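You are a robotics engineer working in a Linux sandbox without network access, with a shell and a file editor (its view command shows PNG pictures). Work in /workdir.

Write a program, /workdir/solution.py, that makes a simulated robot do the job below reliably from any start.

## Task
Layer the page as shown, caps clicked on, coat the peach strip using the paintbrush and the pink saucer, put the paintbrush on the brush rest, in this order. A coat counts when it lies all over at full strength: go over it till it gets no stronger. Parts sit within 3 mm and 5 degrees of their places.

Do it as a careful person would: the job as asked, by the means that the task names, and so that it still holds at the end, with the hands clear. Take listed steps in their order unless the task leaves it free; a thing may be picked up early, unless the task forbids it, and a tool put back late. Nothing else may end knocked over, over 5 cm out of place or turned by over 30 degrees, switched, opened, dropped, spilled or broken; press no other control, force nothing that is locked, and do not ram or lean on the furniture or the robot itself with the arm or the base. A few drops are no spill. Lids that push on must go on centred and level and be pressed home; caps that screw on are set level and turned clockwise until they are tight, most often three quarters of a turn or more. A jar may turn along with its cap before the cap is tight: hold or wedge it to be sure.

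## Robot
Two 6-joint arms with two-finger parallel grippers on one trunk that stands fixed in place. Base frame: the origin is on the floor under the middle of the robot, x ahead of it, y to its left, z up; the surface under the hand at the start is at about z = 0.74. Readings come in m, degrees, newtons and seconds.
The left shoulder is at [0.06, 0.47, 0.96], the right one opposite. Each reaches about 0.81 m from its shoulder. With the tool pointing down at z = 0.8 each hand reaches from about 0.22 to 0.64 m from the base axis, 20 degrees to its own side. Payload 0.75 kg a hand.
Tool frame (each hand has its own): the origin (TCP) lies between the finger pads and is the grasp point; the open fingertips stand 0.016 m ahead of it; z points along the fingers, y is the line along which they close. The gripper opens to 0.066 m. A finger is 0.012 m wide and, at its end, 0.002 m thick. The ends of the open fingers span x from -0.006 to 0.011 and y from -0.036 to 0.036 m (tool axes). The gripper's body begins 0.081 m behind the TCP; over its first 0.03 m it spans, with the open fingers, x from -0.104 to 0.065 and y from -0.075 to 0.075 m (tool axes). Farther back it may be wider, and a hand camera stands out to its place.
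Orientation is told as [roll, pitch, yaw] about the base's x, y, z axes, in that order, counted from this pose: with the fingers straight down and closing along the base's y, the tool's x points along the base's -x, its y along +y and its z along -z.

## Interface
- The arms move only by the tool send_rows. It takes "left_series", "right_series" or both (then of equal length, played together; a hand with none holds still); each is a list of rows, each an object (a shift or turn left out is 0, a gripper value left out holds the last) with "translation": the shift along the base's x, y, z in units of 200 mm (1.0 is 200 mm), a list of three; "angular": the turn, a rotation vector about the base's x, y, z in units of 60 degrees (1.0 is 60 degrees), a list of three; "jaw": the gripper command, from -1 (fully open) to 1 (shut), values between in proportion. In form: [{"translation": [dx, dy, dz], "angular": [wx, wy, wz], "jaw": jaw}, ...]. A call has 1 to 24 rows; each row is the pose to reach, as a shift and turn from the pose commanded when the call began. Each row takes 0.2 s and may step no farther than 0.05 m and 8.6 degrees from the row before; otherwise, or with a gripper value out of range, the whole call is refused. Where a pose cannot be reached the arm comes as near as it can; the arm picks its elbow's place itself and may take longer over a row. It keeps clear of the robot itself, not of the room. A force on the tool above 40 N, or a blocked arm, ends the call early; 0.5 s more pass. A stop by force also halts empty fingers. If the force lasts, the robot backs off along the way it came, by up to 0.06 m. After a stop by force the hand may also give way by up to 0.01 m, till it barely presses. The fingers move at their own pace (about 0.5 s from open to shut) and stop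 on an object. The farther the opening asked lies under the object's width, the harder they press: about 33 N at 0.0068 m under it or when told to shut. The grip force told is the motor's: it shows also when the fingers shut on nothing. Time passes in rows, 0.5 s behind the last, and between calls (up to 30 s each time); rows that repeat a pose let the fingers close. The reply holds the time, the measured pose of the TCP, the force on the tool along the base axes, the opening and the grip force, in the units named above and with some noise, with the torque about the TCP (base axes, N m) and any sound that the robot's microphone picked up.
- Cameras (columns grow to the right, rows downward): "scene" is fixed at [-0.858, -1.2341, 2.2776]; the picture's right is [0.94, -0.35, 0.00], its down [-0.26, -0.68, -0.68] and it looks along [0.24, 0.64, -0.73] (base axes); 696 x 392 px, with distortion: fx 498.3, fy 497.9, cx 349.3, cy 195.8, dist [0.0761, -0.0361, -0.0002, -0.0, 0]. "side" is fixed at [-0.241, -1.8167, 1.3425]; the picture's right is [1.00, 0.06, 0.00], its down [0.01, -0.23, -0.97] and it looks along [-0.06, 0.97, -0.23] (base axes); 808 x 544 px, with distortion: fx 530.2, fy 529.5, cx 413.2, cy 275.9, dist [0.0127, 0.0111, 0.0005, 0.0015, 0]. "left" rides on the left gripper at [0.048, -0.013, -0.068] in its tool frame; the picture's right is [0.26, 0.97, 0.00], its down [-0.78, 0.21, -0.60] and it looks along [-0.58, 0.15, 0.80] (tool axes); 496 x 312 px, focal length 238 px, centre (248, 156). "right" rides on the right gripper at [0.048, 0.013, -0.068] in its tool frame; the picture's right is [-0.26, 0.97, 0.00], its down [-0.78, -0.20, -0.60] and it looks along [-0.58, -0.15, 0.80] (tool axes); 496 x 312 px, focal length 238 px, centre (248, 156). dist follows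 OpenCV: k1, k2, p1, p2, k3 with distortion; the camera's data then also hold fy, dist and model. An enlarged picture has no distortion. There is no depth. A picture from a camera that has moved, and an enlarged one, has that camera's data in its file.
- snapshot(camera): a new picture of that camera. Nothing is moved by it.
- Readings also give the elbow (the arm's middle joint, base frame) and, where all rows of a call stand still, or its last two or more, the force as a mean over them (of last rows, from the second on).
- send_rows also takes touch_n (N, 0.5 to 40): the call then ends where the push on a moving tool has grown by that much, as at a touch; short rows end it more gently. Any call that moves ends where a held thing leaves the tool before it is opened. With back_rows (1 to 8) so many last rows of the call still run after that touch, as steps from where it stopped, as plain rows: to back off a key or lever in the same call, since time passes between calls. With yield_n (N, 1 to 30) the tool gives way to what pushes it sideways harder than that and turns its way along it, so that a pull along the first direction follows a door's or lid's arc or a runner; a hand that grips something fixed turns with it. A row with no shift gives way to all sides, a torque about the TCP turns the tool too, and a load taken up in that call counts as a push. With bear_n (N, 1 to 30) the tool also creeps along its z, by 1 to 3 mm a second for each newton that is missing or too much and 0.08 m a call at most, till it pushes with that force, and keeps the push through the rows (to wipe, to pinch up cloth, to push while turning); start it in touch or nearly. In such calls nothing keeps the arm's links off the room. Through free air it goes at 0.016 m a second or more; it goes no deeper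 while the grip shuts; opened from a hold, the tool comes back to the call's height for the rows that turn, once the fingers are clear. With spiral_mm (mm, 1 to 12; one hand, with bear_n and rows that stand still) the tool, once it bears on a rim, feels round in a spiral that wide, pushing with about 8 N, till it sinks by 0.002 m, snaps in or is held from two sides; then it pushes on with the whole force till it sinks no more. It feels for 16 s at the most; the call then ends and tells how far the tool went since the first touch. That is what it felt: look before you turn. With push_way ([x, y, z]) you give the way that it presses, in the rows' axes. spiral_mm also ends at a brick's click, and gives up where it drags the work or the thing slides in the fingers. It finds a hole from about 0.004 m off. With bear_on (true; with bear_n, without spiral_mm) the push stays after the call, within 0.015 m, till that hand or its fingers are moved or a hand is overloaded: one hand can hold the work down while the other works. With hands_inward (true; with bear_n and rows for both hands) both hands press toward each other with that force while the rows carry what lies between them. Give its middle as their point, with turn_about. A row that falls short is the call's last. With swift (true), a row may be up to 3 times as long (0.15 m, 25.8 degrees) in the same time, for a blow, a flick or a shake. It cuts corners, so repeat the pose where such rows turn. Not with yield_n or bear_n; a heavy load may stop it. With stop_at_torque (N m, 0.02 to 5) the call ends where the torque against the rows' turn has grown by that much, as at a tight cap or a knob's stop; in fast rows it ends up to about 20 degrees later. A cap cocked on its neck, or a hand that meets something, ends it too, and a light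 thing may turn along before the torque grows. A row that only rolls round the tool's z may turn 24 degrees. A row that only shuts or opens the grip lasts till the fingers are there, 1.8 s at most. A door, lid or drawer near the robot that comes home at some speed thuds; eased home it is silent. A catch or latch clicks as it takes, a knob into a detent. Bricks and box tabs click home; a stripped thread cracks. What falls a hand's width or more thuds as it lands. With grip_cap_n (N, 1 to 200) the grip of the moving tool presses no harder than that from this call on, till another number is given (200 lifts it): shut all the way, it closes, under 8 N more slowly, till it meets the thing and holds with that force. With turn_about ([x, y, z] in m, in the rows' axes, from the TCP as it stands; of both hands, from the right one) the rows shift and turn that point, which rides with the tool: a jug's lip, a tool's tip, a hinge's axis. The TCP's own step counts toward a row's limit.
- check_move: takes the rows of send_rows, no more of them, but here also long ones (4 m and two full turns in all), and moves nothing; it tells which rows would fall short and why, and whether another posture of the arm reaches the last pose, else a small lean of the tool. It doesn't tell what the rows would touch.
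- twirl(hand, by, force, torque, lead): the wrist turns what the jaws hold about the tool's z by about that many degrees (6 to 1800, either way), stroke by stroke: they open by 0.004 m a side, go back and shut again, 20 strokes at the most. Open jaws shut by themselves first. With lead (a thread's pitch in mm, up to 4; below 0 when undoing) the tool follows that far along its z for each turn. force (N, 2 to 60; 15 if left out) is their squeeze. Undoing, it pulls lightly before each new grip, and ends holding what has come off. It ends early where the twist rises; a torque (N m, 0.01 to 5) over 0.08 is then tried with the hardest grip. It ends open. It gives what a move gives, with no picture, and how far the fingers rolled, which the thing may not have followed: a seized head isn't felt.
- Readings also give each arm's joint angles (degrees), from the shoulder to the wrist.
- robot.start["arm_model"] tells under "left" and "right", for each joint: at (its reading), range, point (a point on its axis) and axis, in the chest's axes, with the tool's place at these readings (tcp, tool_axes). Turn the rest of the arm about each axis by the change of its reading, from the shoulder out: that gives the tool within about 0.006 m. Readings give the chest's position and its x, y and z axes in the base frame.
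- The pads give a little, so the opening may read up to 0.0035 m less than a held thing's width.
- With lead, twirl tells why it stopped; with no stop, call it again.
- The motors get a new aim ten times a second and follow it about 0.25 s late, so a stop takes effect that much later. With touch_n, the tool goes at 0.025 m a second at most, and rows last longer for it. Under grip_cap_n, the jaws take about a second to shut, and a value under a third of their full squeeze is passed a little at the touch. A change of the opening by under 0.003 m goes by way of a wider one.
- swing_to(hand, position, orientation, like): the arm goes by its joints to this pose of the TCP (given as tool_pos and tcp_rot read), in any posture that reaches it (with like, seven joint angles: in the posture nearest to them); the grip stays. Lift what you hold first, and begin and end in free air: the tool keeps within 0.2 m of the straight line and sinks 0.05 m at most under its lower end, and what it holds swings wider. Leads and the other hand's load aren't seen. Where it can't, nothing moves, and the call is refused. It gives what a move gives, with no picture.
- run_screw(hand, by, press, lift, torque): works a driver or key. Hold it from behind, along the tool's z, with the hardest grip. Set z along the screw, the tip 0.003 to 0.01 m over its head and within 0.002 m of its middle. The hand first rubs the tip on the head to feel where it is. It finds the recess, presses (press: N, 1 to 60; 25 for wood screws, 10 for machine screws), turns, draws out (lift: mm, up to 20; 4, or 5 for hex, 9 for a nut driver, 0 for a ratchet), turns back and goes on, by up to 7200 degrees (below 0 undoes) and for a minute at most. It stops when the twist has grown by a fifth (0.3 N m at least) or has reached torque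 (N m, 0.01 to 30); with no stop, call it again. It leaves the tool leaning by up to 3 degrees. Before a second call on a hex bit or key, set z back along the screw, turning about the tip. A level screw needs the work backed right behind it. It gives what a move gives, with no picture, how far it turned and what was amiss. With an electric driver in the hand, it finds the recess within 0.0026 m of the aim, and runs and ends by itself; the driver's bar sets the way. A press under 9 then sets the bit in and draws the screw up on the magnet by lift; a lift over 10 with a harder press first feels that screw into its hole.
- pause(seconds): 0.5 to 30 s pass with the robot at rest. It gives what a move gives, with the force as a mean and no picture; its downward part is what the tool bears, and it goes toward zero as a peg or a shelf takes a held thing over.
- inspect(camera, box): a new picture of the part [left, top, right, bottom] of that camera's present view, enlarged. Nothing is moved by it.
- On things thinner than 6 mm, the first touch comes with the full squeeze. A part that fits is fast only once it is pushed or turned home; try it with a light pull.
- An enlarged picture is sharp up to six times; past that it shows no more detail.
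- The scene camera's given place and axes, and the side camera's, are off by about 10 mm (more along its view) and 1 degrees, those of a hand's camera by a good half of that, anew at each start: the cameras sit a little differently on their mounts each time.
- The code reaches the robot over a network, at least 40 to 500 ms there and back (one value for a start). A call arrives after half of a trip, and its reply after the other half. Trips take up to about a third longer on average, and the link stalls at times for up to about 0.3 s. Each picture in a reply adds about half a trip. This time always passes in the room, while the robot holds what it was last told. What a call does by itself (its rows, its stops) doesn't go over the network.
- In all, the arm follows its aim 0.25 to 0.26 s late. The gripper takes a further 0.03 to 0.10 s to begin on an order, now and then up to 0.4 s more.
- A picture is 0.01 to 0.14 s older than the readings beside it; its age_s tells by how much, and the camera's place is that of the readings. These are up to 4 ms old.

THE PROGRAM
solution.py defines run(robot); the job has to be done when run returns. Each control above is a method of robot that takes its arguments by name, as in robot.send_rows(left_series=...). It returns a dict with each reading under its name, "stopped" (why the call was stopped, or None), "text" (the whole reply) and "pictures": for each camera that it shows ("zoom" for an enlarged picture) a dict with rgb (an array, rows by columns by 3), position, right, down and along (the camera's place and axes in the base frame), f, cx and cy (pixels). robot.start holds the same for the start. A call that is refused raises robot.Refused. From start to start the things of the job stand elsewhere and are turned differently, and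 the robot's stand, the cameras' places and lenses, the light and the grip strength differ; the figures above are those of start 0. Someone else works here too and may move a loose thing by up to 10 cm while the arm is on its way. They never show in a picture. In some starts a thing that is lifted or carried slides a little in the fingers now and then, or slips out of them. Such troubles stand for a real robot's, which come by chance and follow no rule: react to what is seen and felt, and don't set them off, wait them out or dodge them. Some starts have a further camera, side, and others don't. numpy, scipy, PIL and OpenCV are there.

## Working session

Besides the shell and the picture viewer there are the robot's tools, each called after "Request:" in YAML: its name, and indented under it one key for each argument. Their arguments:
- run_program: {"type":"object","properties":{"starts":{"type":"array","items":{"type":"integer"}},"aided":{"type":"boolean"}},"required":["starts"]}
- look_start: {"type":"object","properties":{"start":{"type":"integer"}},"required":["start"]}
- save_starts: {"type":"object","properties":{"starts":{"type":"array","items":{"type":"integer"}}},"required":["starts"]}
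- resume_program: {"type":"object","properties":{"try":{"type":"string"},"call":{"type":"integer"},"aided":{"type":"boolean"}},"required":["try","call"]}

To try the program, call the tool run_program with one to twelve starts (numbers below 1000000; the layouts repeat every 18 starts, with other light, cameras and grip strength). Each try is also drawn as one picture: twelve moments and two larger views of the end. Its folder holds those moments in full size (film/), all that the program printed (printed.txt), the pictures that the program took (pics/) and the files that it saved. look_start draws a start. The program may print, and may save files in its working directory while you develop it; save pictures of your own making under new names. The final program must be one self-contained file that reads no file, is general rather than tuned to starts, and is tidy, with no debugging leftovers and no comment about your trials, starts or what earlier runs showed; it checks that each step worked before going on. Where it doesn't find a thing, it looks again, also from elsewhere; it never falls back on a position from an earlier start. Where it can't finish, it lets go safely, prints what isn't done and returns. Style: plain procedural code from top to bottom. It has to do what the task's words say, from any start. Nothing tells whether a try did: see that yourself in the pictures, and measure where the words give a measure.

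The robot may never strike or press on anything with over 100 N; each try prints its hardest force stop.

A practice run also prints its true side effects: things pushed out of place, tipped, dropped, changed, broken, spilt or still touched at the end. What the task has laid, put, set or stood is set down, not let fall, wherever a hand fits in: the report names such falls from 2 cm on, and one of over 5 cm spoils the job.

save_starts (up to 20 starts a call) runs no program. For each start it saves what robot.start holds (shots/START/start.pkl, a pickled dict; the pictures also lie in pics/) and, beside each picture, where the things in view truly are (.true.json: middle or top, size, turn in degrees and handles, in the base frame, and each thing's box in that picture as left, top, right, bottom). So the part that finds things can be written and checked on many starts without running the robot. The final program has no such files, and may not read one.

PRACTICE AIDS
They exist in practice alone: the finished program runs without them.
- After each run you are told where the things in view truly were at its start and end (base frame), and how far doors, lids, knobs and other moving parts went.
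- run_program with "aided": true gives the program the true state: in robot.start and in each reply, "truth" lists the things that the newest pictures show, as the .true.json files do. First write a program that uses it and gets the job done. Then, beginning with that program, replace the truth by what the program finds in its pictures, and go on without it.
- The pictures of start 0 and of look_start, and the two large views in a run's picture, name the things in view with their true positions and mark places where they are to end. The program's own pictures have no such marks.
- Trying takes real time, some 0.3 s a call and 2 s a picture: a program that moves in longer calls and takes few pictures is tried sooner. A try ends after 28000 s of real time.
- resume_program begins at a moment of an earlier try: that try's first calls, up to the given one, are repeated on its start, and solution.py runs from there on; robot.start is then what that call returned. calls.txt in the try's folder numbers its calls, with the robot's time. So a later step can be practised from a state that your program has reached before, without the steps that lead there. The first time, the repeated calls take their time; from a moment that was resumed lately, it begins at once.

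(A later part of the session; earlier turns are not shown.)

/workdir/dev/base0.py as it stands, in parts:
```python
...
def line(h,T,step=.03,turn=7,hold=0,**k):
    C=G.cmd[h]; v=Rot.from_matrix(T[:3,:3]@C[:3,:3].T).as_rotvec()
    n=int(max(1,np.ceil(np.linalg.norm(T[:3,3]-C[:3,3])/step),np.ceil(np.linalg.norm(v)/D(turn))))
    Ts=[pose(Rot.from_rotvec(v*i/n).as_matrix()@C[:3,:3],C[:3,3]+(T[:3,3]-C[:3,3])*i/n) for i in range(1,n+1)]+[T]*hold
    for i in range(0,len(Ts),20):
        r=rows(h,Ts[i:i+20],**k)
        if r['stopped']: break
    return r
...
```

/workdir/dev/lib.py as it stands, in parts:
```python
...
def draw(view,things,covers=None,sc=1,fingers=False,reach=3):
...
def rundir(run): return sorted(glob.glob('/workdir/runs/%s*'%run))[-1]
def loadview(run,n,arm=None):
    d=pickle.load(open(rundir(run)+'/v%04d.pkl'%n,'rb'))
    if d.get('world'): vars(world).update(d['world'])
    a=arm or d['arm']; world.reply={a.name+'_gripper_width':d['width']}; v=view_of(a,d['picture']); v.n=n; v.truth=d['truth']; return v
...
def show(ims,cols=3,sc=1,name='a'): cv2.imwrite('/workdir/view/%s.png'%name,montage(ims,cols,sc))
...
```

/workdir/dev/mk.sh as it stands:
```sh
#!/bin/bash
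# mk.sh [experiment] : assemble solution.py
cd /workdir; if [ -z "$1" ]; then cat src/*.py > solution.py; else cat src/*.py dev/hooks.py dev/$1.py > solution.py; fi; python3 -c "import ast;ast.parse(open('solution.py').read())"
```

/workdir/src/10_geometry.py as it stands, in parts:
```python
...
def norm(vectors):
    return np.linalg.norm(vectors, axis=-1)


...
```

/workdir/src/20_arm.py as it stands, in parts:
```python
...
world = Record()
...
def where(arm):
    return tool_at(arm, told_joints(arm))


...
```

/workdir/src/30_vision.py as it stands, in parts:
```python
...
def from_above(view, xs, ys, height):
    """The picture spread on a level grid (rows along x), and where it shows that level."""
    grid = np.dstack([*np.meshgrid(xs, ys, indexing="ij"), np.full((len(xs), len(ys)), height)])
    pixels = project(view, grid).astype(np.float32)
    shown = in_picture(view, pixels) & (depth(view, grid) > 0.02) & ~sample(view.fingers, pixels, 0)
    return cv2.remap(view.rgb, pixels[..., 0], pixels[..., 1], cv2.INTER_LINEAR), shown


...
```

```bash
cd /workdir; dev/mk.sh x17; cat dev/lay.py; python3 dev/lay.py | head -120
```

```text
import json,glob,numpy as np
def layout(k):
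    T={}
    for s in [d for d in glob.glob('/workdir/shots/*') if int(d.split('/')[-1])%18==k]:
        for f in glob.glob(s+'/pics/*.true.json'):
            d=json.load(open(f))
            for t in (d if isinstance(d,list) else d['things']):
                c=t.get('centre') or t.get('top')
                if not any(n==t['name'] and np.linalg.norm(np.array(p)-c)<.004 for n,p in T): T[(t['name'],tuple(c))]=t
    return list(T.values())
if __name__=='__main__':
  for k in range(18):
    L=layout(k); J=np.array([t['centre'] for t in L if 'journal' in t['name']][0]); J[2]=.74
    f=lambda t:'(%d,%d,%d)'%tuple(((np.array(t['centre'])-J)*1e3).round())
    g=lambda n:[t for t in L if t['name']==n]
    print(k,J[:2],'caps',' '.join(f(t)+('t%d'%t['tilt'] if t['tilt']>3 else '') for t in g('post cap')),'| brush',' '.join(f(t)+'y%d t%d'%(t['yaw'],t['tilt']) for t in g('paintbrush')),'| sau',' '.join(f(t)+'t%d'%t['tilt'] for t in g('pink saucer')),'| leaf',' '.join(f(t)+'y%d t%d %s'%(t['yaw'],t['tilt'],t['size']) for t in g('leaflet')), set(t['name'] for t in L)-{'post cap','paintbrush','pink saucer','leaflet','blue strip','black strip','peach strip','brush rest','paintbrush bristles','journal with brass posts','brown work board'} or '')
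0 [0.44 0.05] caps (21,-314,15) (136,-112,15) (129,-246,15) (50,-276,15) (-33,-455,6) (-157,38,7)t89 | brush (74,-242,29)y171 t3 | sau (56,-430,13)t14 | leaf  
1 [0.49 0.  ] caps (96,-211,15) (-101,-484,6) (-6,-98,15) (-168,-239,6) (99,-256,15) (-157,-177,7)t87 | brush (-23,-235,30)y0 t1 | sau (85,-388,15)t0 | leaf  
2 [0.49 0.  ] caps (-143,3,15) (-127,-404,15) (16,-407,15) (149,-155,15) (-168,-111,6) (-48,-213,15) | brush (-89,-204,24)y-145 t9 | sau (126,-378,15)t0 | leaf  
3 [0.54 0.05] caps (-124,-190,15) (5,-207,15) (-180,-338,6) (81,-272,15) | brush (-23,-237,16)y-36 t1 | sau (125,-349,15)t0 | leaf  
4 [ 0.54 -0.05] caps (-138,-291,15) (68,-214,15) (-186,-20,6) (31,-203,15) (-97,-96,15) (-133,-329,15) | brush (-23,-235,30)y0 t1 | sau (142,-328,15)t0 | leaf  
5 [0.49 0.1 ] caps (-140,-251,15) (-31,-258,15) (-145,-377,15) (145,-216,15) (-14,-100,15) | brush (83,-245,16)y-141 t1 | sau (32,-435,12)t12 | leaf  
6 [0.49 0.  ] caps (-165,-12,6) (-139,-262,15) (-8,-477,6) (-129,-354,15) (-21,-222,15) (-114,-481,6) | brush (-41,-259,21)y94 t6 | sau (106,-290,15)t0 | leaf  
7 [0.44 0.  ] caps (-158,-367,6) (-170,-86,6) (-5,-280,15) (61,-371,15) (-182,-231,6) | brush (67,-237,28)y-178 t3 | sau (96,-257,15)t0 | leaf  
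8 [0.44 0.05] caps (-98,-210,15) (169,-159,6)t180 (10,-97,15) (171,-336,6)t180 (60,-485,6) (2,-477,6) | brush (69,-227,24)y2 t8 | sau (83,-364,15)t0 | leaf  
9 [0.44 0.1 ] caps (143,-192,15) (-138,-52,15) (-124,-466,6) (-182,-405,6) (-9,-281,15) (88,-242,15) | brush (40,-197,28)y-91 t9 | sau (103,-358,15)t0 | leaf  
10 [0.49 0.1 ] caps (115,-296,15) (-183,-386,6) (-64,-268,15) (-127,-83,15) (67,-99,15) (-168,-282,6)t180 | brush (-23,-235,30)y0 t1 | sau (-49,-510,6)t0 | leaf  
11 [0.49 0.05] caps (-133,-473,6) (-78,-267,15) (-143,-102,15) (65,-100,15) (18,-471,6) (-72,-99,15) | brush (-23,-235,30)y0 t1 | sau (-24,-367,15)t0 | leaf  
12 [0.49 0.  ] caps (-36,-234,15) (-69,-501,6) (-86,-207,15) (54,-367,15) (140,-235,15) (-11,-390,15) | brush (-113,-250,21)y50 t14 | sau (135,-353,15)t0 | leaf  
13 [0.54 0.15] caps (-176,-141,6) (-115,-412,15) (-178,-35,6) (-109,-256,15) (21,-275,15) | brush (-58,-210,28)y-38 t8 | sau (33,-352,15)t0 | leaf  
14 [0.44 0.15] caps (-184,-345,6) (-50,-411,15) (-131,-412,15) (-126,-206,15) (-141,-353,15) (144,-135,15) | brush (-23,-235,30)y0 t1 | sau (68,-389,15)t0 | leaf  
15 [ 0.44 -0.05] caps (-181,-335,6) (141,-134,15) (-128,-177,15) (-106,-479,6) (-143,-230,15) (144,-103,15) | brush (37,-204,27)y-88 t8 | sau (94,-376,15)t0 | leaf  
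16 [0.49 0.05] caps (-147,-415,15) (135,-244,15) (98,-352,15) (-145,-374,15) (66,-358,15) (0,-328,15) | brush (84,-242,21)y125 t9 | sau (10,-441,12)t10 | leaf  
17 [ 0.44 -0.05] caps (-175,-193,6) (-170,-109,6) (-117,-474,6) (115,-436,6) (-77,-480,6) | brush (-126,-266,16)y102 t1 | sau (68,-362,15)t0 | leaf  
```

Request:
run_program:
  starts: [27,28,29,30,31,32,33,34,35]
  aided: true

```text
start 27: the program ran to its end; ended at 75 s after 47 calls; force stops 0; side effects: none; picture: runs/037_start27/film.png
truly, at the start (base frame, m): blue strip middle [0.44, 0.325, 0.763], turned -90.0 degrees; blue strip middle [0.44, -0.05, 0.763], turned -90.0 degrees; black strip middle [0.44, 0.405, 0.763], turned -90.0 degrees; black strip middle [0.44, 0.475, 0.763], turned -90.0 degrees; peach strip middle [0.44, 0.238, 0.763], turned -90.0 degrees; post cap middle [0.583, -0.092, 0.755], turned 61.0 degrees; post cap middle [0.302, 0.048, 0.755], turned 56.0 degrees; post cap middle [0.316, -0.366, 0.746], turned 112.0 degrees; post cap middle [0.258, -0.305, 0.746], turned 6.0 degrees; post cap middle [0.431, -0.181, 0.755], turned -144.0 degrees; post cap middle [0.528, -0.142, 0.755], turned 1.0 degrees; paintbrush middle [0.479, -0.097, 0.768], turned -91.0 degrees; pink saucer middle [0.543, -0.258, 0.755], turned -5.0 degrees; brush rest top [0.415, -0.135, 0.765], turned 90.0 degrees; journal with brass posts middle [0.44, 0.1, 0.765], turned -90.0 degrees; brown work board middle [0.44, 0.1, 0.755], turned -90.0 degrees
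truly, at the end (base frame, m): blue strip middle [0.44, 0.325, 0.763], turned -90.0 degrees; blue strip middle [0.44, -0.05, 0.763], turned -90.0 degrees; black strip middle [0.44, 0.405, 0.763], turned -90.0 degrees; black strip middle [0.44, 0.475, 0.763], turned -90.0 degrees; peach strip middle [0.44, 0.238, 0.763], turned -90.0 degrees; post cap middle [0.583, -0.092, 0.755], turned 61.0 degrees; post cap middle [0.302, 0.048, 0.755], turned 56.0 degrees; post cap middle [0.316, -0.366, 0.746], turned 112.0 degrees; post cap middle [0.258, -0.305, 0.746], turned 6.0 degrees; post cap middle [0.431, -0.181, 0.755], turned -144.0 degrees; post cap middle [0.528, -0.142, 0.755], turned 1.0 degrees; paintbrush middle [0.479, -0.097, 0.768], turned -91.0 degrees; pink saucer middle [0.543, -0.258, 0.755], turned -5.0 degrees; brush rest top [0.415, -0.135, 0.765], turned 90.0 degrees; paintbrush bristles middle [0.477, -0.2, 0.752], turned to -1.2 degrees (shut -45.0, open 45.0); journal with brass posts middle [0.44, 0.1, 0.765], turned -90.0 degrees
truly, parts that move: paintbrush bristles turns from -45 (shut) to 45 (open) degrees: -1.2 at the start, -1.2 to -1.2 on the way, -1.2 at the end
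CKPT 807 47

start 28: the program ran to its end; ended at 77 s after 47 calls; force stops 0; side effects: none; picture: runs/037_start28/film.png
truly, at the start (base frame, m): blue strip middle [0.49, 0.325, 0.763], turned -90.0 degrees; blue strip middle [0.49, -0.05, 0.763], turned -90.0 degrees; black strip middle [0.49, 0.405, 0.763], turned -90.0 degrees; black strip middle [0.49, 0.475, 0.763], turned -90.0 degrees; peach strip middle [0.49, 0.238, 0.763], turned -90.0 degrees; post cap middle [0.605, -0.196, 0.755], turned 157.0 degrees; post cap middle [0.307, -0.286, 0.746], turned 145.0 degrees; post cap middle [0.426, -0.168, 0.755], turned 41.0 degrees; post cap middle [0.363, 0.017, 0.755], turned -173.0 degrees; post cap middle [0.557, 0.001, 0.755], turned -44.0 degrees; post cap middle [0.322, -0.182, 0.746], turned -65.0 degrees; paintbrush middle [0.467, -0.135, 0.77], turned 0.0 degrees; pink saucer middle [0.441, -0.41, 0.746], turned -107.0 degrees; brush rest top [0.465, -0.135, 0.765], turned 90.0 degrees; journal with brass posts middle [0.49, 0.1, 0.765], turned -90.0 degrees; brown work board middle [0.49, 0.1, 0.755], turned -90.0 degrees
truly, at the end (base frame, m): blue strip middle [0.49, 0.325, 0.763], turned -90.0 degrees; blue strip middle [0.49, -0.05, 0.763], turned -90.0 degrees; black strip middle [0.49, 0.405, 0.763], turned -90.0 degrees; black strip middle [0.49, 0.475, 0.763], turned -90.0 degrees; peach strip middle [0.49, 0.238, 0.763], turned -90.0 degrees; post cap middle [0.605, -0.196, 0.755], turned 157.0 degrees; post cap middle [0.307, -0.286, 0.746], turned 145.0 degrees; post cap middle [0.426, -0.168, 0.755], turned 41.0 degrees; post cap middle [0.557, 0.001, 0.755], turned -44.0 degrees; post cap middle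 [0.322, -0.182, 0.746], turned -65.0 degrees; paintbrush middle [0.467, -0.135, 0.77], turned 0.0 degrees; pink saucer middle [0.441, -0.41, 0.746], turned -107.0 degrees; brush rest top [0.465, -0.135, 0.765], turned 90.0 degrees
truly, parts that move: paintbrush bristles turns from -45 (shut) to 45 (open) degrees: 0.1 at the start, 0.1 to 0.1 on the way, 0.1 at the end
CKPT 807 47

start 29: the program ran to its end; ended at 83 s after 47 calls; force stops 0; side effects: none; picture: runs/037_start29/film.png
truly, at the start (base frame, m): blue strip middle [0.49, 0.275, 0.763], turned -90.0 degrees; blue strip middle [0.49, -0.1, 0.763], turned -90.0 degrees; black strip middle [0.49, 0.355, 0.763], turned -90.0 degrees; black strip middle [0.49, 0.425, 0.763], turned -90.0 degrees; peach strip middle [0.49, 0.188, 0.763], turned -90.0 degrees; post cap middle [0.357, -0.423, 0.746], turned -149.0 degrees; post cap middle [0.412, -0.217, 0.755], turned -72.0 degrees; post cap middle [0.347, -0.052, 0.755], turned -47.0 degrees; post cap middle [0.555, -0.05, 0.755], turned -117.0 degrees; post cap middle [0.418, -0.049, 0.755], turned 71.0 degrees; paintbrush middle [0.467, -0.185, 0.77], turned 0.0 degrees; pink saucer middle [0.466, -0.317, 0.755], turned -73.0 degrees; brush rest top [0.465, -0.185, 0.765], turned 90.0 degrees; journal with brass posts middle [0.49, 0.05, 0.765], turned -90.0 degrees; brown work board middle [0.49, 0.05, 0.755], turned -90.0 degrees; paintbrush bristles middle [0.572, -0.185, 0.771], turned to 0.1 degrees (shut -45.0, open 45.0)
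truly, at the end (base frame, m): blue strip middle [0.49, 0.275, 0.763], turned -90.0 degrees; blue strip middle [0.49, -0.1, 0.763], turned -90.0 degrees; black strip middle [0.49, 0.355, 0.763], turned -90.0 degrees; black strip middle [0.49, 0.425, 0.763], turned -90.0 degrees; peach strip middle [0.49, 0.188, 0.763], turned -90.0 degrees; post cap middle [0.357, -0.423, 0.746], turned -149.0 degrees; post cap middle [0.555, -0.05, 0.755], turned -117.0 degrees; post cap middle [0.508, -0.421, 0.746], turned 11.0 degrees; post cap middle [0.418, -0.049, 0.755], turned 71.0 degrees; paintbrush middle [0.467, -0.185, 0.77], turned 0.0 degrees; pink saucer middle [0.466, -0.317, 0.755], turned -73.0 degrees; brush rest top [0.465, -0.185, 0.765], turned 90.0 degrees; paintbrush bristles middle [0.572, -0.185, 0.771], turned to 0.1 degrees (shut -45.0, open 45.0)
truly, parts that move: paintbrush bristles turns from -45 (shut) to 45 (open) degrees: 0.1 at the start, 0.1 to 0.1 on the way, 0.1 at the end
CKPT 807 47

start 30: the program ran to its end; ended at 84 s after 47 calls; force stops 0; side effects: none; picture: runs/037_start30/film.png
truly, at the start (base frame, m): blue strip middle [0.49, 0.225, 0.763], turned -90.0 degrees; blue strip middle [0.49, -0.15, 0.763], turned -90.0 degrees; black strip middle [0.49, 0.305, 0.763], turned -90.0 degrees; black strip middle [0.49, 0.375, 0.763], turned -90.0 degrees; peach strip middle [0.49, 0.138, 0.763], turned -90.0 degrees; post cap middle [0.454, -0.234, 0.755], turned 68.0 degrees; post cap middle [0.421, -0.501, 0.746], turned -67.0 degrees; post cap middle [0.404, -0.207, 0.755], turned -119.0 degrees; post cap middle [0.544, -0.367, 0.755], turned 110.0 degrees; post cap middle [0.63, -0.235,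 0.755], turned 103.0 degrees; post cap middle [0.479, -0.39, 0.755], turned 75.0 degrees; paintbrush middle [0.377, -0.25, 0.761], turned 50.0 degrees; pink saucer middle [0.625, -0.353, 0.755], turned 136.0 degrees; brush rest top [0.465, -0.235, 0.765], turned 90.0 degrees; paintbrush bristles middle [0.444, -0.17, 0.773], turned to 0.1 degrees (shut -45.0, open 45.0); journal with brass posts middle [0.49, 0.0, 0.765], turned -90.0 degrees
truly, at the end (base frame, m): blue strip middle [0.49, 0.225, 0.763], turned -90.0 degrees; blue strip middle [0.49, -0.15, 0.763], turned -90.0 degrees; black strip middle [0.49, 0.305, 0.763], turned -90.0 degrees; black strip middle [0.49, 0.375, 0.763], turned -90.0 degrees; peach strip middle [0.49, 0.138, 0.763], turned -90.0 degrees; post cap middle [0.421, -0.501, 0.746], turned -67.0 degrees; post cap middle [0.404, -0.207, 0.755], turned -119.0 degrees; post cap middle [0.544, -0.367, 0.755], turned 110.0 degrees; post cap middle [0.63, -0.235, 0.755], turned 103.0 degrees; post cap middle [0.479, -0.39, 0.755], turned 75.0 degrees; paintbrush middle [0.377, -0.25, 0.761], turned 50.0 degrees; pink saucer middle [0.625, -0.353, 0.755], turned 136.0 degrees; brush rest top [0.465, -0.235, 0.765], turned 90.0 degrees; paintbrush bristles middle [0.444, -0.17, 0.773], turned to 0.1 degrees (shut -45.0, open 45.0)
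truly, parts that move: paintbrush bristles turns from -45 (shut) to 45 (open) degrees: 0.1 at the start, 0.1 to 0.1 on the way, 0.1 at the end
CKPT 807 47

start 31: the program ran to its end; ended at 76 s after 47 calls; force stops 0; side effects: none; picture: runs/037_start31/film.png
truly, at the start (base frame, m): blue strip middle [0.54, 0.375, 0.763], turned -90.0 degrees; blue strip middle [0.54, 0.0, 0.763], turned -90.0 degrees; black strip middle [0.54, 0.455, 0.763], turned -90.0 degrees; black strip middle [0.54, 0.525, 0.763], turned -90.0 degrees; peach strip middle [0.54, 0.288, 0.763], turned -90.0 degrees; post cap middle [0.364, 0.009, 0.746], turned 94.0 degrees; post cap middle [0.425, -0.262, 0.755], turned 142.0 degrees; post cap middle [0.362, 0.115, 0.746], turned -33.0 degrees; post cap middle [0.431, -0.106, 0.755], turned 98.0 degrees; post cap middle [0.561, -0.125, 0.755], turned -168.0 degrees; paintbrush middle [0.482, -0.06, 0.768], turned -38.0 degrees; pink saucer middle [0.573, -0.202, 0.755], turned -112.0 degrees; brush rest top [0.515, -0.085, 0.765], turned 90.0 degrees; paintbrush bristles middle [0.564, -0.125, 0.764], turned to -0.3 degrees (shut -45.0, open 45.0); journal with brass posts middle [0.54, 0.15, 0.765], turned -90.0 degrees
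truly, at the end (base frame, m): blue strip middle [0.54, 0.375, 0.763], turned -90.0 degrees; blue strip middle [0.54, 0.0, 0.763], turned -90.0 degrees; black strip middle [0.54, 0.455, 0.763], turned -90.0 degrees; black strip middle [0.54, 0.525, 0.763], turned -90.0 degrees; peach strip middle [0.54, 0.288, 0.763], turned -90.0 degrees; post cap middle [0.364, 0.009, 0.746], turned 94.0 degrees; post cap middle [0.425, -0.262, 0.755], turned 142.0 degrees; post cap middle [0.362, 0.115, 0.746], turned -33.0 degrees; post cap middle [0.431, -0.106, 0.755], turned 98.0 degrees; post cap middle [0.561, -0.125, 0.755], turned -168.0 degrees; paintbrush middle [0.482, -0.06, 0.768], turned -38.0 degrees; pink saucer middle [0.573, -0.202, 0.755], turned -112.0 degrees; brush rest top [0.515, -0.085, 0.765], turned 90.0 degrees; journal with brass posts middle [0.54, 0.15, 0.765], turned -90.0 degrees
truly, parts that move: paintbrush bristles turns from -45 (shut) to 45 (open) degrees: -0.3 at the start, -0.3 to -0.3 on the way, -0.3 at the end
CKPT 807 47

start 32: the program ran to its end; ended at 86 s after 47 calls; force stops 0; side effects: none; picture: runs/037_start32/film.png
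truly, at the start (base frame, m): blue strip middle [0.44, 0.375, 0.763], turned -90.0 degrees; blue strip middle [0.44, 0.0, 0.763], turned -90.0 degrees; black strip middle [0.44, 0.455, 0.763], turned -90.0 degrees; black strip middle [0.44, 0.525, 0.763], turned -90.0 degrees; peach strip middle [0.44, 0.288, 0.763], turned -90.0 degrees; post cap middle [0.256, -0.195, 0.746], turned -147.0 degrees; post cap middle [0.39, -0.261, 0.755], turned -16.0 degrees; post cap middle [0.309, -0.262, 0.755], turned -159.0 degrees; post cap middle [0.314, -0.056, 0.755], turned 66.0 degrees; post cap middle [0.299, -0.203, 0.755], turned -5.0 degrees; post cap middle [0.584, 0.015, 0.755], turned 67.0 degrees; paintbrush middle [0.417, -0.085, 0.77], turned 0.0 degrees; pink saucer middle [0.508, -0.239, 0.755], turned -80.0 degrees; brush rest top [0.415, -0.085, 0.765], turned 90.0 degrees; paintbrush bristles middle [0.522, -0.085, 0.771], turned to 0.1 degrees (shut -45.0, open 45.0); journal with brass posts middle [0.44, 0.15, 0.765], turned -90.0 degrees
truly, at the end (base frame, m): blue strip middle [0.44, 0.375, 0.763], turned -90.0 degrees; blue strip middle [0.44, 0.0, 0.763], turned -90.0 degrees; black strip middle [0.44, 0.455, 0.763], turned -90.0 degrees; black strip middle [0.44, 0.525, 0.763], turned -90.0 degrees; peach strip middle [0.44, 0.288, 0.763], turned -90.0 degrees; post cap middle [0.256, -0.195, 0.746], turned -147.0 degrees; post cap middle [0.39, -0.261, 0.755], turned -16.0 degrees; post cap middle [0.309, -0.262, 0.755], turned -159.0 degrees; post cap middle [0.314, -0.056, 0.755], turned 66.0 degrees; post cap middle [0.299, -0.203, 0.755], turned -5.0 degrees; post cap middle [0.584, 0.015, 0.755], turned 67.0 degrees; paintbrush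 middle [0.417, -0.085, 0.77], turned 0.0 degrees; pink saucer middle [0.508, -0.239, 0.755], turned -80.0 degrees; brush rest top [0.415, -0.085, 0.765], turned 90.0 degrees; journal with brass posts middle [0.44, 0.15, 0.765], turned -90.0 degrees; brown work board middle [0.44, 0.15, 0.755], turned -90.0 degrees
truly, parts that move: paintbrush bristles turns from -45 (shut) to 45 (open) degrees: 0.1 at the start, 0.1 to 0.1 on the way, 0.1 at the end
CKPT 807 47

start 33: the program ran to its end; ended at 84 s after 47 calls; force stops 0; side effects: none; picture: runs/037_start33/film.png
truly, at the start (base frame, m): blue strip middle [0.44, 0.175, 0.763], turned -90.0 degrees; blue strip middle [0.44, -0.2, 0.763], turned -90.0 degrees; black strip middle [0.44, 0.255, 0.763], turned -90.0 degrees; black strip middle [0.44, 0.325, 0.763], turned -90.0 degrees; peach strip middle [0.44, 0.088, 0.763], turned -90.0 degrees; post cap middle [0.259, -0.385, 0.746], turned 51.0 degrees; post cap middle [0.581, -0.184, 0.755], turned 71.0 degrees; post cap middle [0.312, -0.227, 0.755], turned 151.0 degrees; post cap middle [0.334, -0.529, 0.746], turned -168.0 degrees; post cap middle [0.297, -0.28, 0.755], turned -79.0 degrees; post cap middle [0.584, -0.153, 0.755], turned -29.0 degrees; paintbrush middle [0.477, -0.254, 0.767], turned -88.0 degrees; pink saucer middle [0.534, -0.426, 0.755], turned 76.0 degrees; brush rest top [0.415, -0.285, 0.765], turned 90.0 degrees; journal with brass posts middle [0.44, -0.05, 0.765], turned -90.0 degrees; brown work board middle [0.44, -0.05, 0.755], turned -90.0 degrees
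truly, at the end (base frame, m): blue strip middle [0.44, 0.175, 0.763], turned -90.0 degrees; blue strip middle [0.44, -0.2, 0.763], turned -90.0 degrees; black strip middle [0.44, 0.255, 0.763], turned -90.0 degrees; black strip middle [0.44, 0.325, 0.763], turned -90.0 degrees; peach strip middle [0.44, 0.088, 0.763], turned -90.0 degrees; post cap middle [0.581, -0.184, 0.755], turned 71.0 degrees; post cap middle [0.334, -0.529, 0.746], turned -168.0 degrees; post cap middle [0.584, -0.153, 0.755], turned -29.0 degrees; paintbrush middle [0.477, -0.254, 0.767], turned -88.0 degrees; pink saucer middle [0.534, -0.426, 0.755], turned 76.0 degrees; brush rest top [0.415, -0.285, 0.765], turned 90.0 degrees; paintbrush bristles middle [0.481, -0.357, 0.752], turned to -1.4 degrees (shut -45.0, open 45.0)
truly, parts that move: paintbrush bristles turns from -45 (shut) to 45 (open) degrees: -1.4 at the start, -1.4 to -1.4 on the way, -1.4 at the end
CKPT 807 47

start 34: the program ran to its end; ended at 90 s after 47 calls; force stops 0; side effects: none; picture: runs/037_start34/film.png
truly, at the start (base frame, m): blue strip middle [0.49, 0.275, 0.763], turned -90.0 degrees; blue strip middle [0.49, -0.1, 0.763], turned -90.0 degrees; black strip middle [0.49, 0.355, 0.763], turned -90.0 degrees; black strip middle [0.49, 0.425, 0.763], turned -90.0 degrees; peach strip middle [0.49, 0.188, 0.763], turned -90.0 degrees; post cap middle [0.343, -0.365, 0.755], turned 126.0 degrees; post cap middle [0.625, -0.194, 0.755], turned -167.0 degrees; post cap middle [0.588, -0.302, 0.755], turned 6.0 degrees; post cap middle [0.345, -0.324, 0.755], turned 20.0 degrees; post cap middle [0.556, -0.308, 0.755], turned 166.0 degrees; post cap middle [0.49, -0.278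, 0.755], turned 164.0 degrees; paintbrush middle [0.574, -0.192, 0.761], turned 125.0 degrees; pink saucer middle [0.5, -0.391, 0.752], turned 86.0 degrees; brush rest top [0.465, -0.185, 0.765], turned 90.0 degrees; journal with brass posts middle [0.49, 0.05, 0.765], turned -90.0 degrees; brown work board middle [0.49, 0.05, 0.755], turned -90.0 degrees
truly, at the end (base frame, m): blue strip middle [0.49, 0.275, 0.763], turned -90.0 degrees; blue strip middle [0.49, -0.1, 0.763], turned -90.0 degrees; black strip middle [0.49, 0.355, 0.763], turned -90.0 degrees; black strip middle [0.49, 0.425, 0.763], turned -90.0 degrees; peach strip middle [0.49, 0.188, 0.763], turned -90.0 degrees; post cap middle [0.343, -0.365, 0.755], turned 126.0 degrees; post cap middle [0.625, -0.194, 0.755], turned -167.0 degrees; post cap middle [0.588, -0.302, 0.755], turned 6.0 degrees; post cap middle [0.345, -0.324, 0.755], turned 20.0 degrees; post cap middle [0.556, -0.308, 0.755], turned 166.0 degrees; post cap middle [0.49, -0.278, 0.755], turned 164.0 degrees; paintbrush middle [0.574, -0.192, 0.761], turned 125.0 degrees; pink saucer middle [0.5, -0.391, 0.752], turned 86.0 degrees; brush rest top [0.465, -0.185, 0.765], turned 90.0 degrees
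truly, parts that move: paintbrush bristles turns from -45 (shut) to 45 (open) degrees: 0.1 at the start, 0.1 to 0.1 on the way, 0.1 at the end
CKPT 807 47

start 35: the program ran to its end; ended at 70 s after 47 calls; force stops 0; side effects: none; picture: runs/037_start35/film.png
truly, at the start (base frame, m): blue strip middle [0.44, 0.175, 0.763], turned -90.0 degrees; blue strip middle [0.44, -0.2, 0.763], turned -90.0 degrees; black strip middle [0.44, 0.255, 0.763], turned -90.0 degrees; black strip middle [0.44, 0.325, 0.763], turned -90.0 degrees; peach strip middle [0.44, 0.088, 0.763], turned -90.0 degrees; post cap middle [0.265, -0.243, 0.746], turned -118.0 degrees; post cap middle [0.27, -0.159, 0.746], turned -47.0 degrees; post cap middle [0.323, -0.524, 0.746], turned 4.0 degrees; post cap middle [0.293, -0.374, 0.755], turned 114.0 degrees; post cap middle [0.363, -0.53, 0.746], turned -10.0 degrees; paintbrush middle [0.314, -0.316, 0.756], turned 102.0 degrees; pink saucer middle [0.508, -0.412, 0.755], turned 165.0 degrees; brush rest top [0.415, -0.285, 0.765], turned 90.0 degrees; paintbrush bristles middle [0.293, -0.214, 0.754], turned to 0.1 degrees (shut -45.0, open 45.0); journal with brass posts middle [0.44, -0.05, 0.765], turned -90.0 degrees; brown work board middle [0.44, -0.05, 0.755], turned -90.0 degrees
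truly, at the end (base frame, m): blue strip middle [0.44, 0.175, 0.763], turned -90.0 degrees; blue strip middle [0.44, -0.2, 0.763], turned -90.0 degrees; black strip middle [0.44, 0.255, 0.763], turned -90.0 degrees; black strip middle [0.44, 0.325, 0.763], turned -90.0 degrees; peach strip middle [0.44, 0.088, 0.763], turned -90.0 degrees; post cap middle [0.265, -0.243, 0.746], turned -118.0 degrees; post cap middle [0.27, -0.159, 0.746], turned -47.0 degrees; post cap middle [0.323, -0.524, 0.746], turned 4.0 degrees; post cap middle [0.293, -0.374, 0.755], turned 114.0 degrees; post cap middle [0.555, -0.486, 0.746], turned 33.0 degrees; post cap middle [0.363, -0.53, 0.746], turned -10.0 degrees; paintbrush middle [0.314, -0.316, 0.756], turned 102.0 degrees; pink saucer middle [0.508, -0.412, 0.755], turned 165.0 degrees; brush rest top [0.415, -0.285, 0.765], turned 90.0 degrees; paintbrush bristles middle [0.293, -0.214, 0.754], turned to 0.1 degrees (shut -45.0, open 45.0)
truly, parts that move: paintbrush bristles turns from -45 (shut) to 45 (open) degrees: 0.1 at the start, 0.1 to 0.1 on the way, 0.1 at the end
CKPT 807 47
```

```bash
cd /workdir; cat dev/t8.py dev/mont.py; cat > dev/tour.py <<'E'
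from lib import *
def tour(k):
    run=('036_start%d' if k<9 else '037_start%d')%(k+18)
    w=pickle.load(open(rundir(run)+'/ckpt47.pkl','rb')); vars(world).update(w); rep=world.reply
    V=[]
    for n in world.tour:
        d=pickle.load(open(rundir(run)+'/v%04d.pkl'%n,'rb')); V.append(loadview(run,n,getattr(world,d['arm'].name)))
    world.reply=rep
    return V
if __name__=='__main__':
    V=tour(int(sys.argv[1])); show([draw(v,[]) for v in V[:9]],3,1); show([draw(v,[]) for v in V[9:]],3,1,'b')
E
cd dev; python3 tour.py 0
```

```text
from lib import *
run=sys.argv[1]; ns=[int(a) for a in sys.argv[3:]] or nums(run); print(ns)
ims=[]
for n in ns:
    d=pickle.load(open(rundir(run)+'/v%04d.pkl'%n,'rb')); im=np.ascontiguousarray(d['picture']['rgb'][...,::-1]); im=cv2.resize(im,(496,312)); cv2.putText(im,str(n),(3,14),0,.5,(0,255,255),1); ims.append(im)
show(ims,int(sys.argv[2]),1 if len(ims)<10 else .75)
import sys,glob,cv2,numpy as np
def montage(ims,cols,scale=1,labels=None):
    H=max(i.shape[0] for i in ims);W=max(i.shape[1] for i in ims)
    out=np.zeros((H*((len(ims)+cols-1)//cols),W*cols,3),np.uint8)
    for k,i in enumerate(ims):
        i=i.copy()
        if labels: cv2.putText(i,str(labels[k]),(3,14),0,.5,(0,255,0),1)
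        out[k//cols*H:k//cols*H+i.shape[0],k%cols*W:k%cols*W+i.shape[1]]=i
    return cv2.resize(out,None,fx=scale,fy=scale,interpolation=cv2.INTER_CUBIC if scale>1 else cv2.INTER_AREA)
if __name__=='__main__':
    run=sys.argv[1]
    if run=='last': run=sorted(glob.glob('/workdir/runs/*'))[-1]
    else: run=sorted(glob.glob('/workdir/runs/%s*'%run))[-1]
    fs=[f for f in sorted(glob.glob(run+'/pics/*.png'),key=lambda f:int(f.split('/')[-1].split('_')[0])) if '/000_' not in f]
    sel=eval('fs[%s]'%sys.argv[2]) if ':' in sys.argv[2] else [f for f in fs if int(f.split('/')[-1].split('_')[0]) in eval('[%s]'%sys.argv[2])]
    cv2.imwrite('/workdir/view/a.png',montage([cv2.imread(f) for f in sel],int(sys.argv[3]),float(sys.argv[4]) if len(sys.argv)>4 else 1,[f.split('/')[-1][:-4] for f in sel]))
    print(run,len(fs))
```

View /workdir/view/a.png

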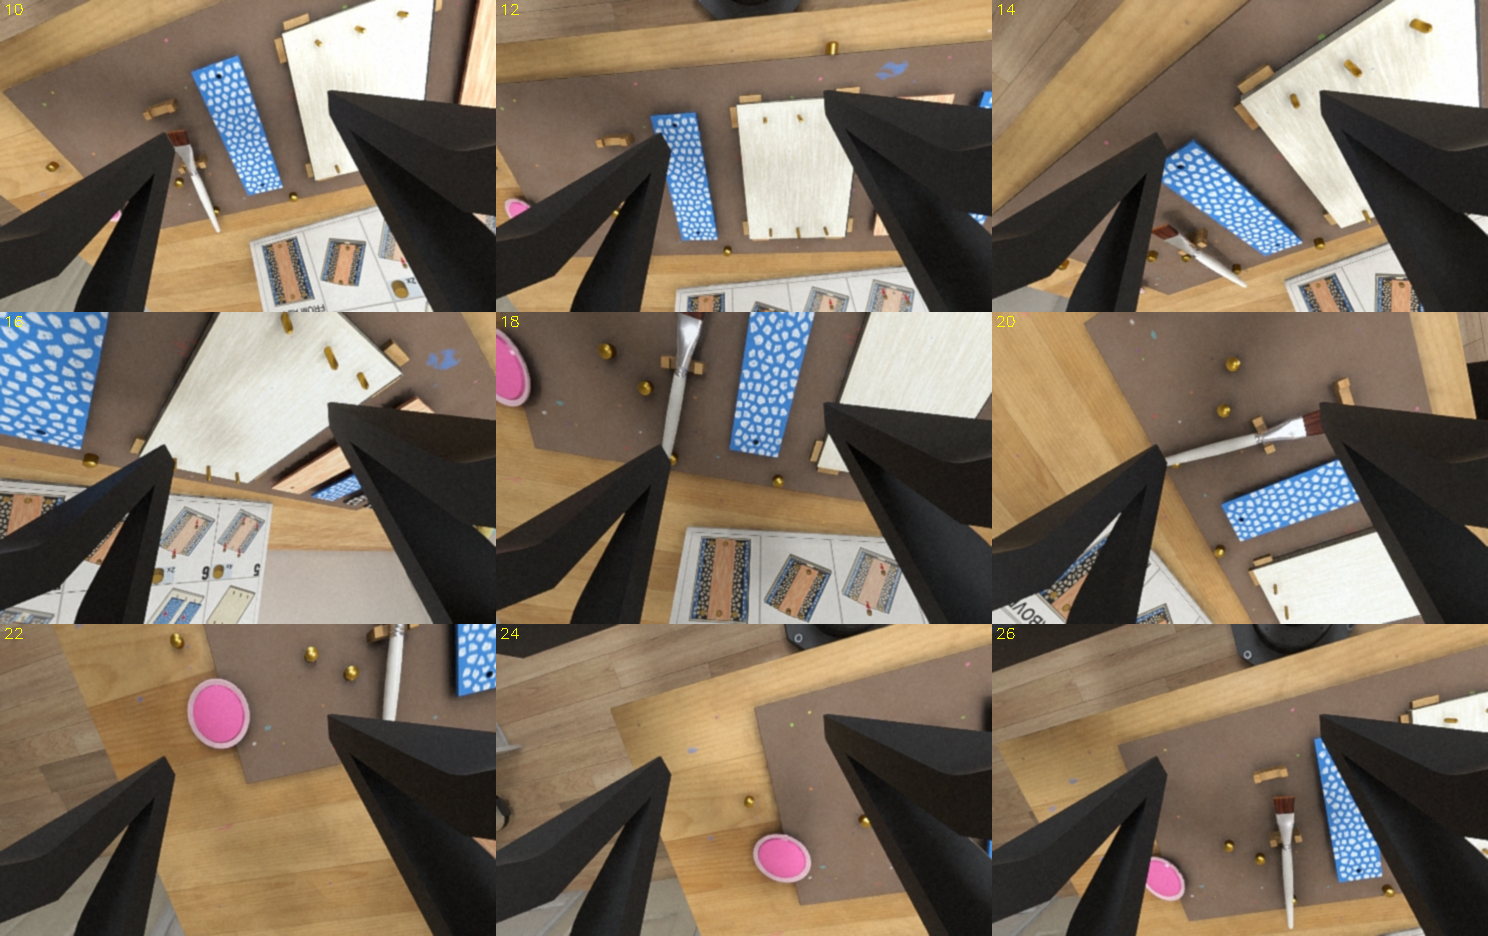

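```bash
cd /workdir/dev; cat > t11.py <<'E'
from tour import *
ims=[]
def ortho(V,xs,ys,z):
    acc=np.zeros((len(xs),len(ys),3)); best=np.zeros((len(xs),len(ys)))
    grid=np.dstack([*np.meshgrid(xs,ys,indexing='ij'),np.full((len(xs),len(ys)),z)])
    for v in V:
        top,sh=from_above(v,xs,ys,z); r=v.eye[:3,3]-grid; w=sh*(r[...,2]/norm(r))**4/norm(r)
        m=w>best; acc[m]=top[m]; best[m]=w[m]
    return acc
if __name__=='__main__':
  for k in range(18):
    V=tour(k); xs=np.arange(-.35,.45,.004); ys=np.arange(-.7,.6,.004)
    im=ortho(V,xs,ys,0)[::-1,::-1,::-1].clip(0,255).astype(np.uint8).copy()
    for x in (.2,.3,-.2,-.3): cv2.line(im,(0,int((.45-x)/.004)),(len(ys),int((.45-x)/.004)),(0,255,0),1)
    cv2.putText(im,str(k),(3,14),0,.5,(0,255,255),1); ims.append(im)
  show(ims,5,1)
E
python3 t11.py
```

```text
(no output)
```

View /workdir/view/a.png

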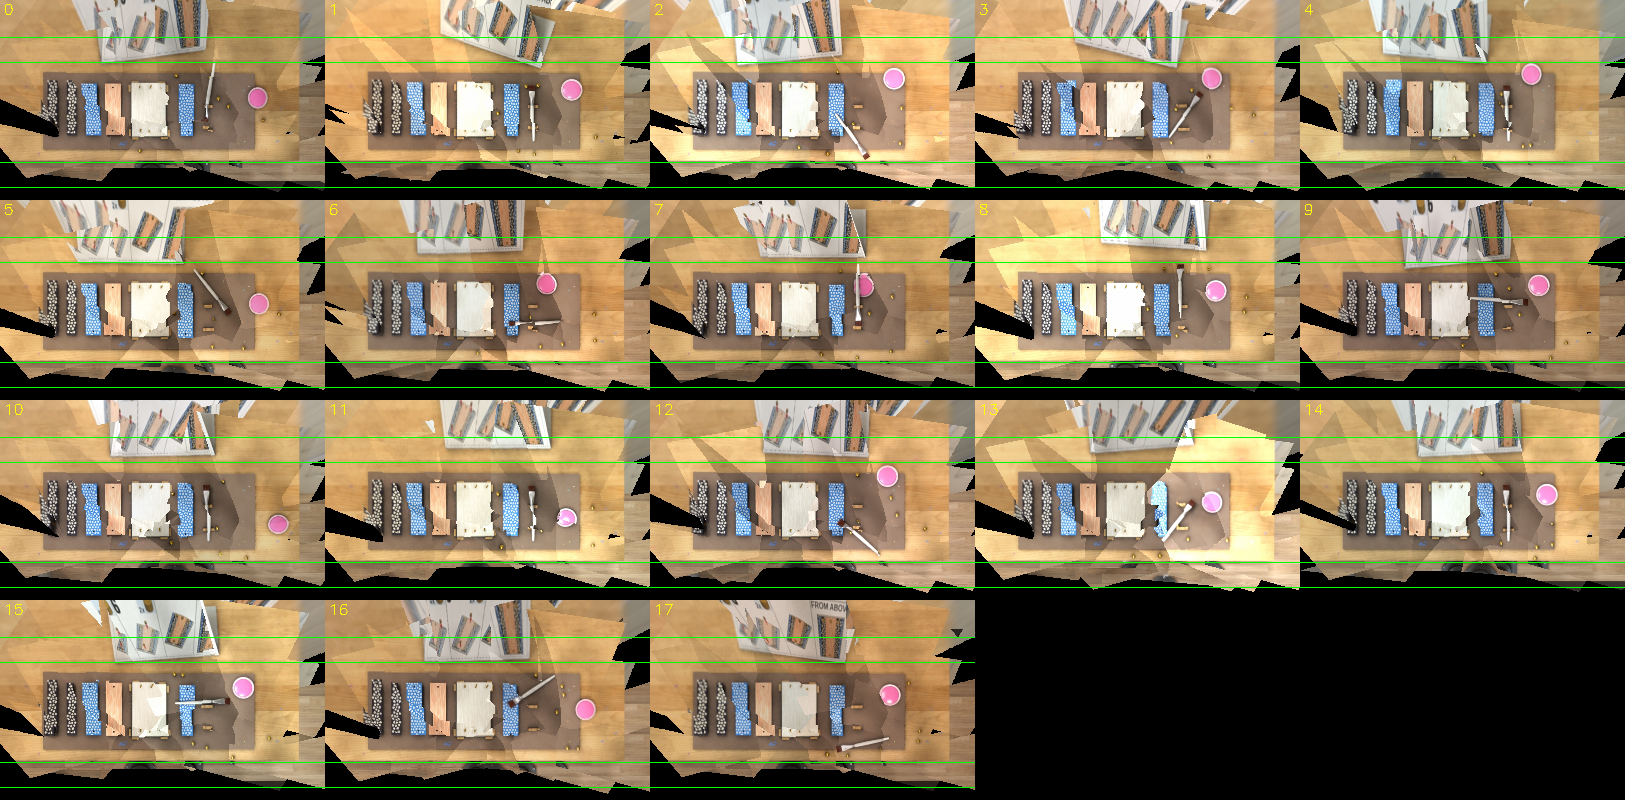

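```bash
cd /workdir/dev; cat > t12.py <<'E'
from t11 import *
V=tour(15)
xs=np.arange(-.16,.16,.0005); ys=np.arange(-.3,.12,.0005)
def grid(im,xs,ys,st=.02):
    c=xs[1]-xs[0]
    for x in np.arange(np.ceil(xs[0]/st),xs[-1]/st)*st:
        r=int((xs[-1]-x)/c); cv2.line(im,(0,r),(8,r),(0,255,0),1); cv2.putText(im,'%d'%round(x*1e3),(10,r+4),0,.35,(0,255,0),1)
    for y in np.arange(np.ceil(ys[0]/st),ys[-1]/st)*st:
        r=int((ys[-1]-y)/c); cv2.line(im,(r,0),(r,8),(0,255,0),1); cv2.putText(im,'%d'%round(y*1e3),(r-12,20),0,.35,(0,255,0),1)
    return im
def medortho(V,xs,ys,z):
    st=np.array([np.where(s[...,None],t/np.median(t[s])*100 if s.any() else t,np.nan) for t,s in (from_above(v,xs,ys,z) for v in V)]); return np.nan_to_num(np.nanmedian(st,0))
if __name__=='__main__':
  ims=[]
  V=[v for k in (15,17,0) for v in tour(k)[:9]]
  for z in (.019,.033):
    ims.append(grid(medortho(V,xs,ys,z)[::-1,::-1,::-1].clip(0,255).astype(np.uint8).copy(),xs,ys))
  show(ims,2,1)
E
python3 t12.py 2>/dev/null; ls ../runs/023*/ ../runs/033*/ | head -40
```

```text
../runs/023_start0/:
calls.txt
ckpt115.pkl
film
film.png
pics
printed.txt
solution.py
v0049.pkl
v0062.pkl
v0077.pkl
v0090.pkl
v0106.pkl

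../runs/033_start0/:
calls.txt
ckpt154.pkl
ckpt193.pkl
film
film.png
pics
printed.txt
solution.py
v0153.pkl
v0154.pkl
v0166.pkl
v0173.pkl
v0178.pkl
v0183.pkl
v0188.pkl
v0193.pkl
```

View /workdir/view/a.png

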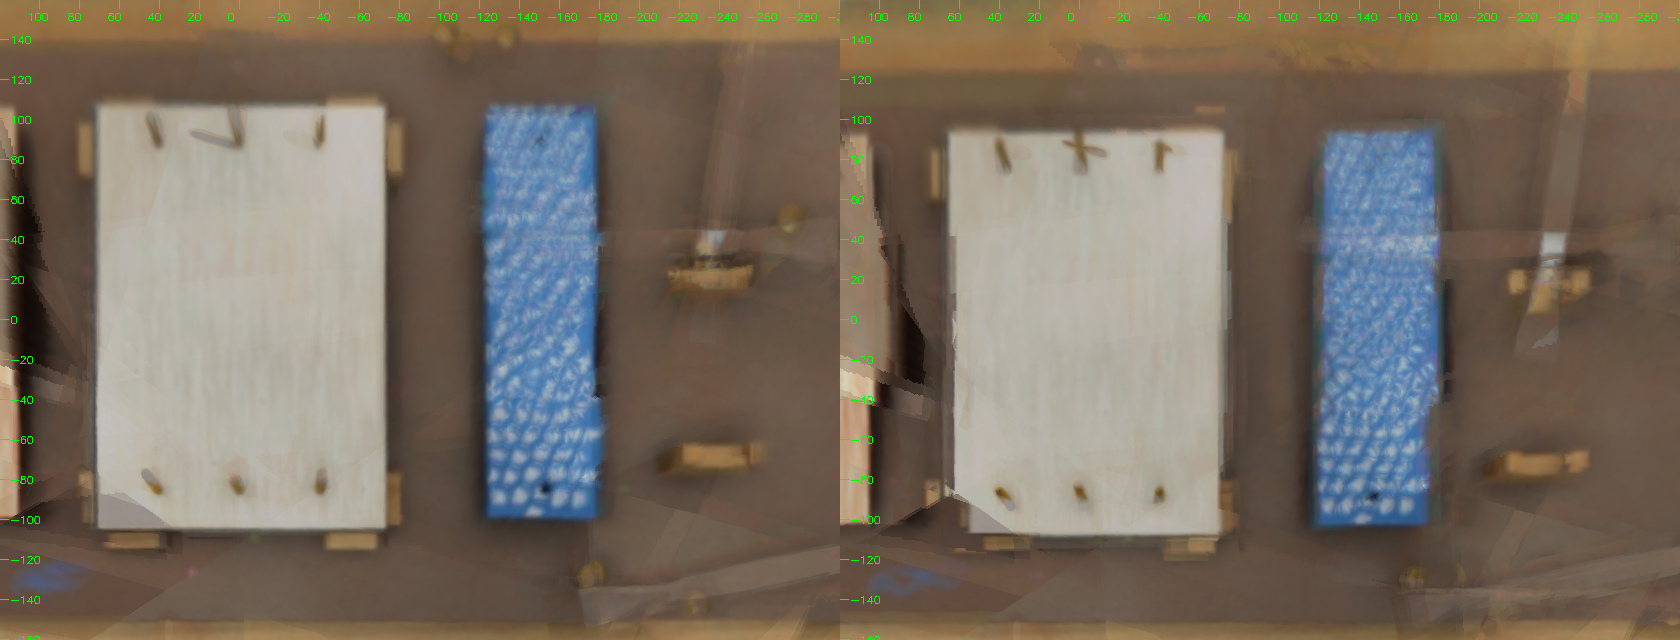

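```bash
cd /workdir/dev; python3 t8.py 023 3; cp ../view/a.png ../view/b.png; python3 t8.py 024 3; cat x5.py; ls ../runs/024*/film
```

```text
[49, 62, 77, 90, 106]
[117, 118, 120, 121, 124, 125, 128, 129, 133, 135, 137, 138, 143, 151, 155]
def run(robot):
    restore(robot,'023',115); L,R=world.left,world.right; arm=R
    c=np.array([-.157,.038,.007])
    for yaw,p in ((-80,25),(-20,5)):
        travel(L,shifted(hand_pose(c,yaw*DEG,p*DEG),.05*UP)); v=look(L); sight(v); look(L,c,.04)
    park(L)
    travel(R,shifted(hand_pose(c,85*DEG,25*DEG),.05*UP)); v=look(R); sight(v); look(R,c,.04)
    c=np.array([.021,-.314,.009])
    G=hand_pose([.0036,0,.0175]); set_jaw(arm,.03)
    travel(arm,shifted(pose(c)@G,.03*UP)); v=look(arm); sight(v); look(arm,c,.04)
    move(arm,shifted(pose(c)@G,.004*UP),step=.01); print(settle(arm,pose(c)@G)*1e3); state(arm,'at'); look(arm)
    set_jaw(arm,0,200); state(arm,'gripped'); look(arm)
    seat=pose([-POST_X,-POST_Y,.029])
    travel(arm,shifted(seat@G,.016*UP),.08); v=look(arm); sight(v); look(arm,carry(v.tool,[0,0,.012]),.04)
    print(settle(arm,shifted(seat@G,.011*UP),points=[[.0036,0,.0175]])*1e3); state(arm,'above'); look(arm,carry(v.tool,[0,0,.012]),.04); ckpt()
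    for z in (.006,.003,0,-.003,-.006,-.009,-.012):
        send(arm,[shifted(arm.command,-(.005 if z==.006 else .003)*UP)]*3); state(arm,'z%g'%z); 
    print(world.reply['text']); look(arm,carry(v.tool,[0,0,.012]),.04)
    truth('cap','right')
    set_jaw(arm,.03); move(arm,shifted(seat@G,.04*UP)); look(arm,seat[:3,3],.04); truth('cap','right')
00_66s.png
01_78s.png
02_90s.png
03_102s.png
04_118s.png
05_134s.png
06_145s.png
07_164s.png
08_183s.png
09_204s.png
10_229s.png
11_246s.png
```

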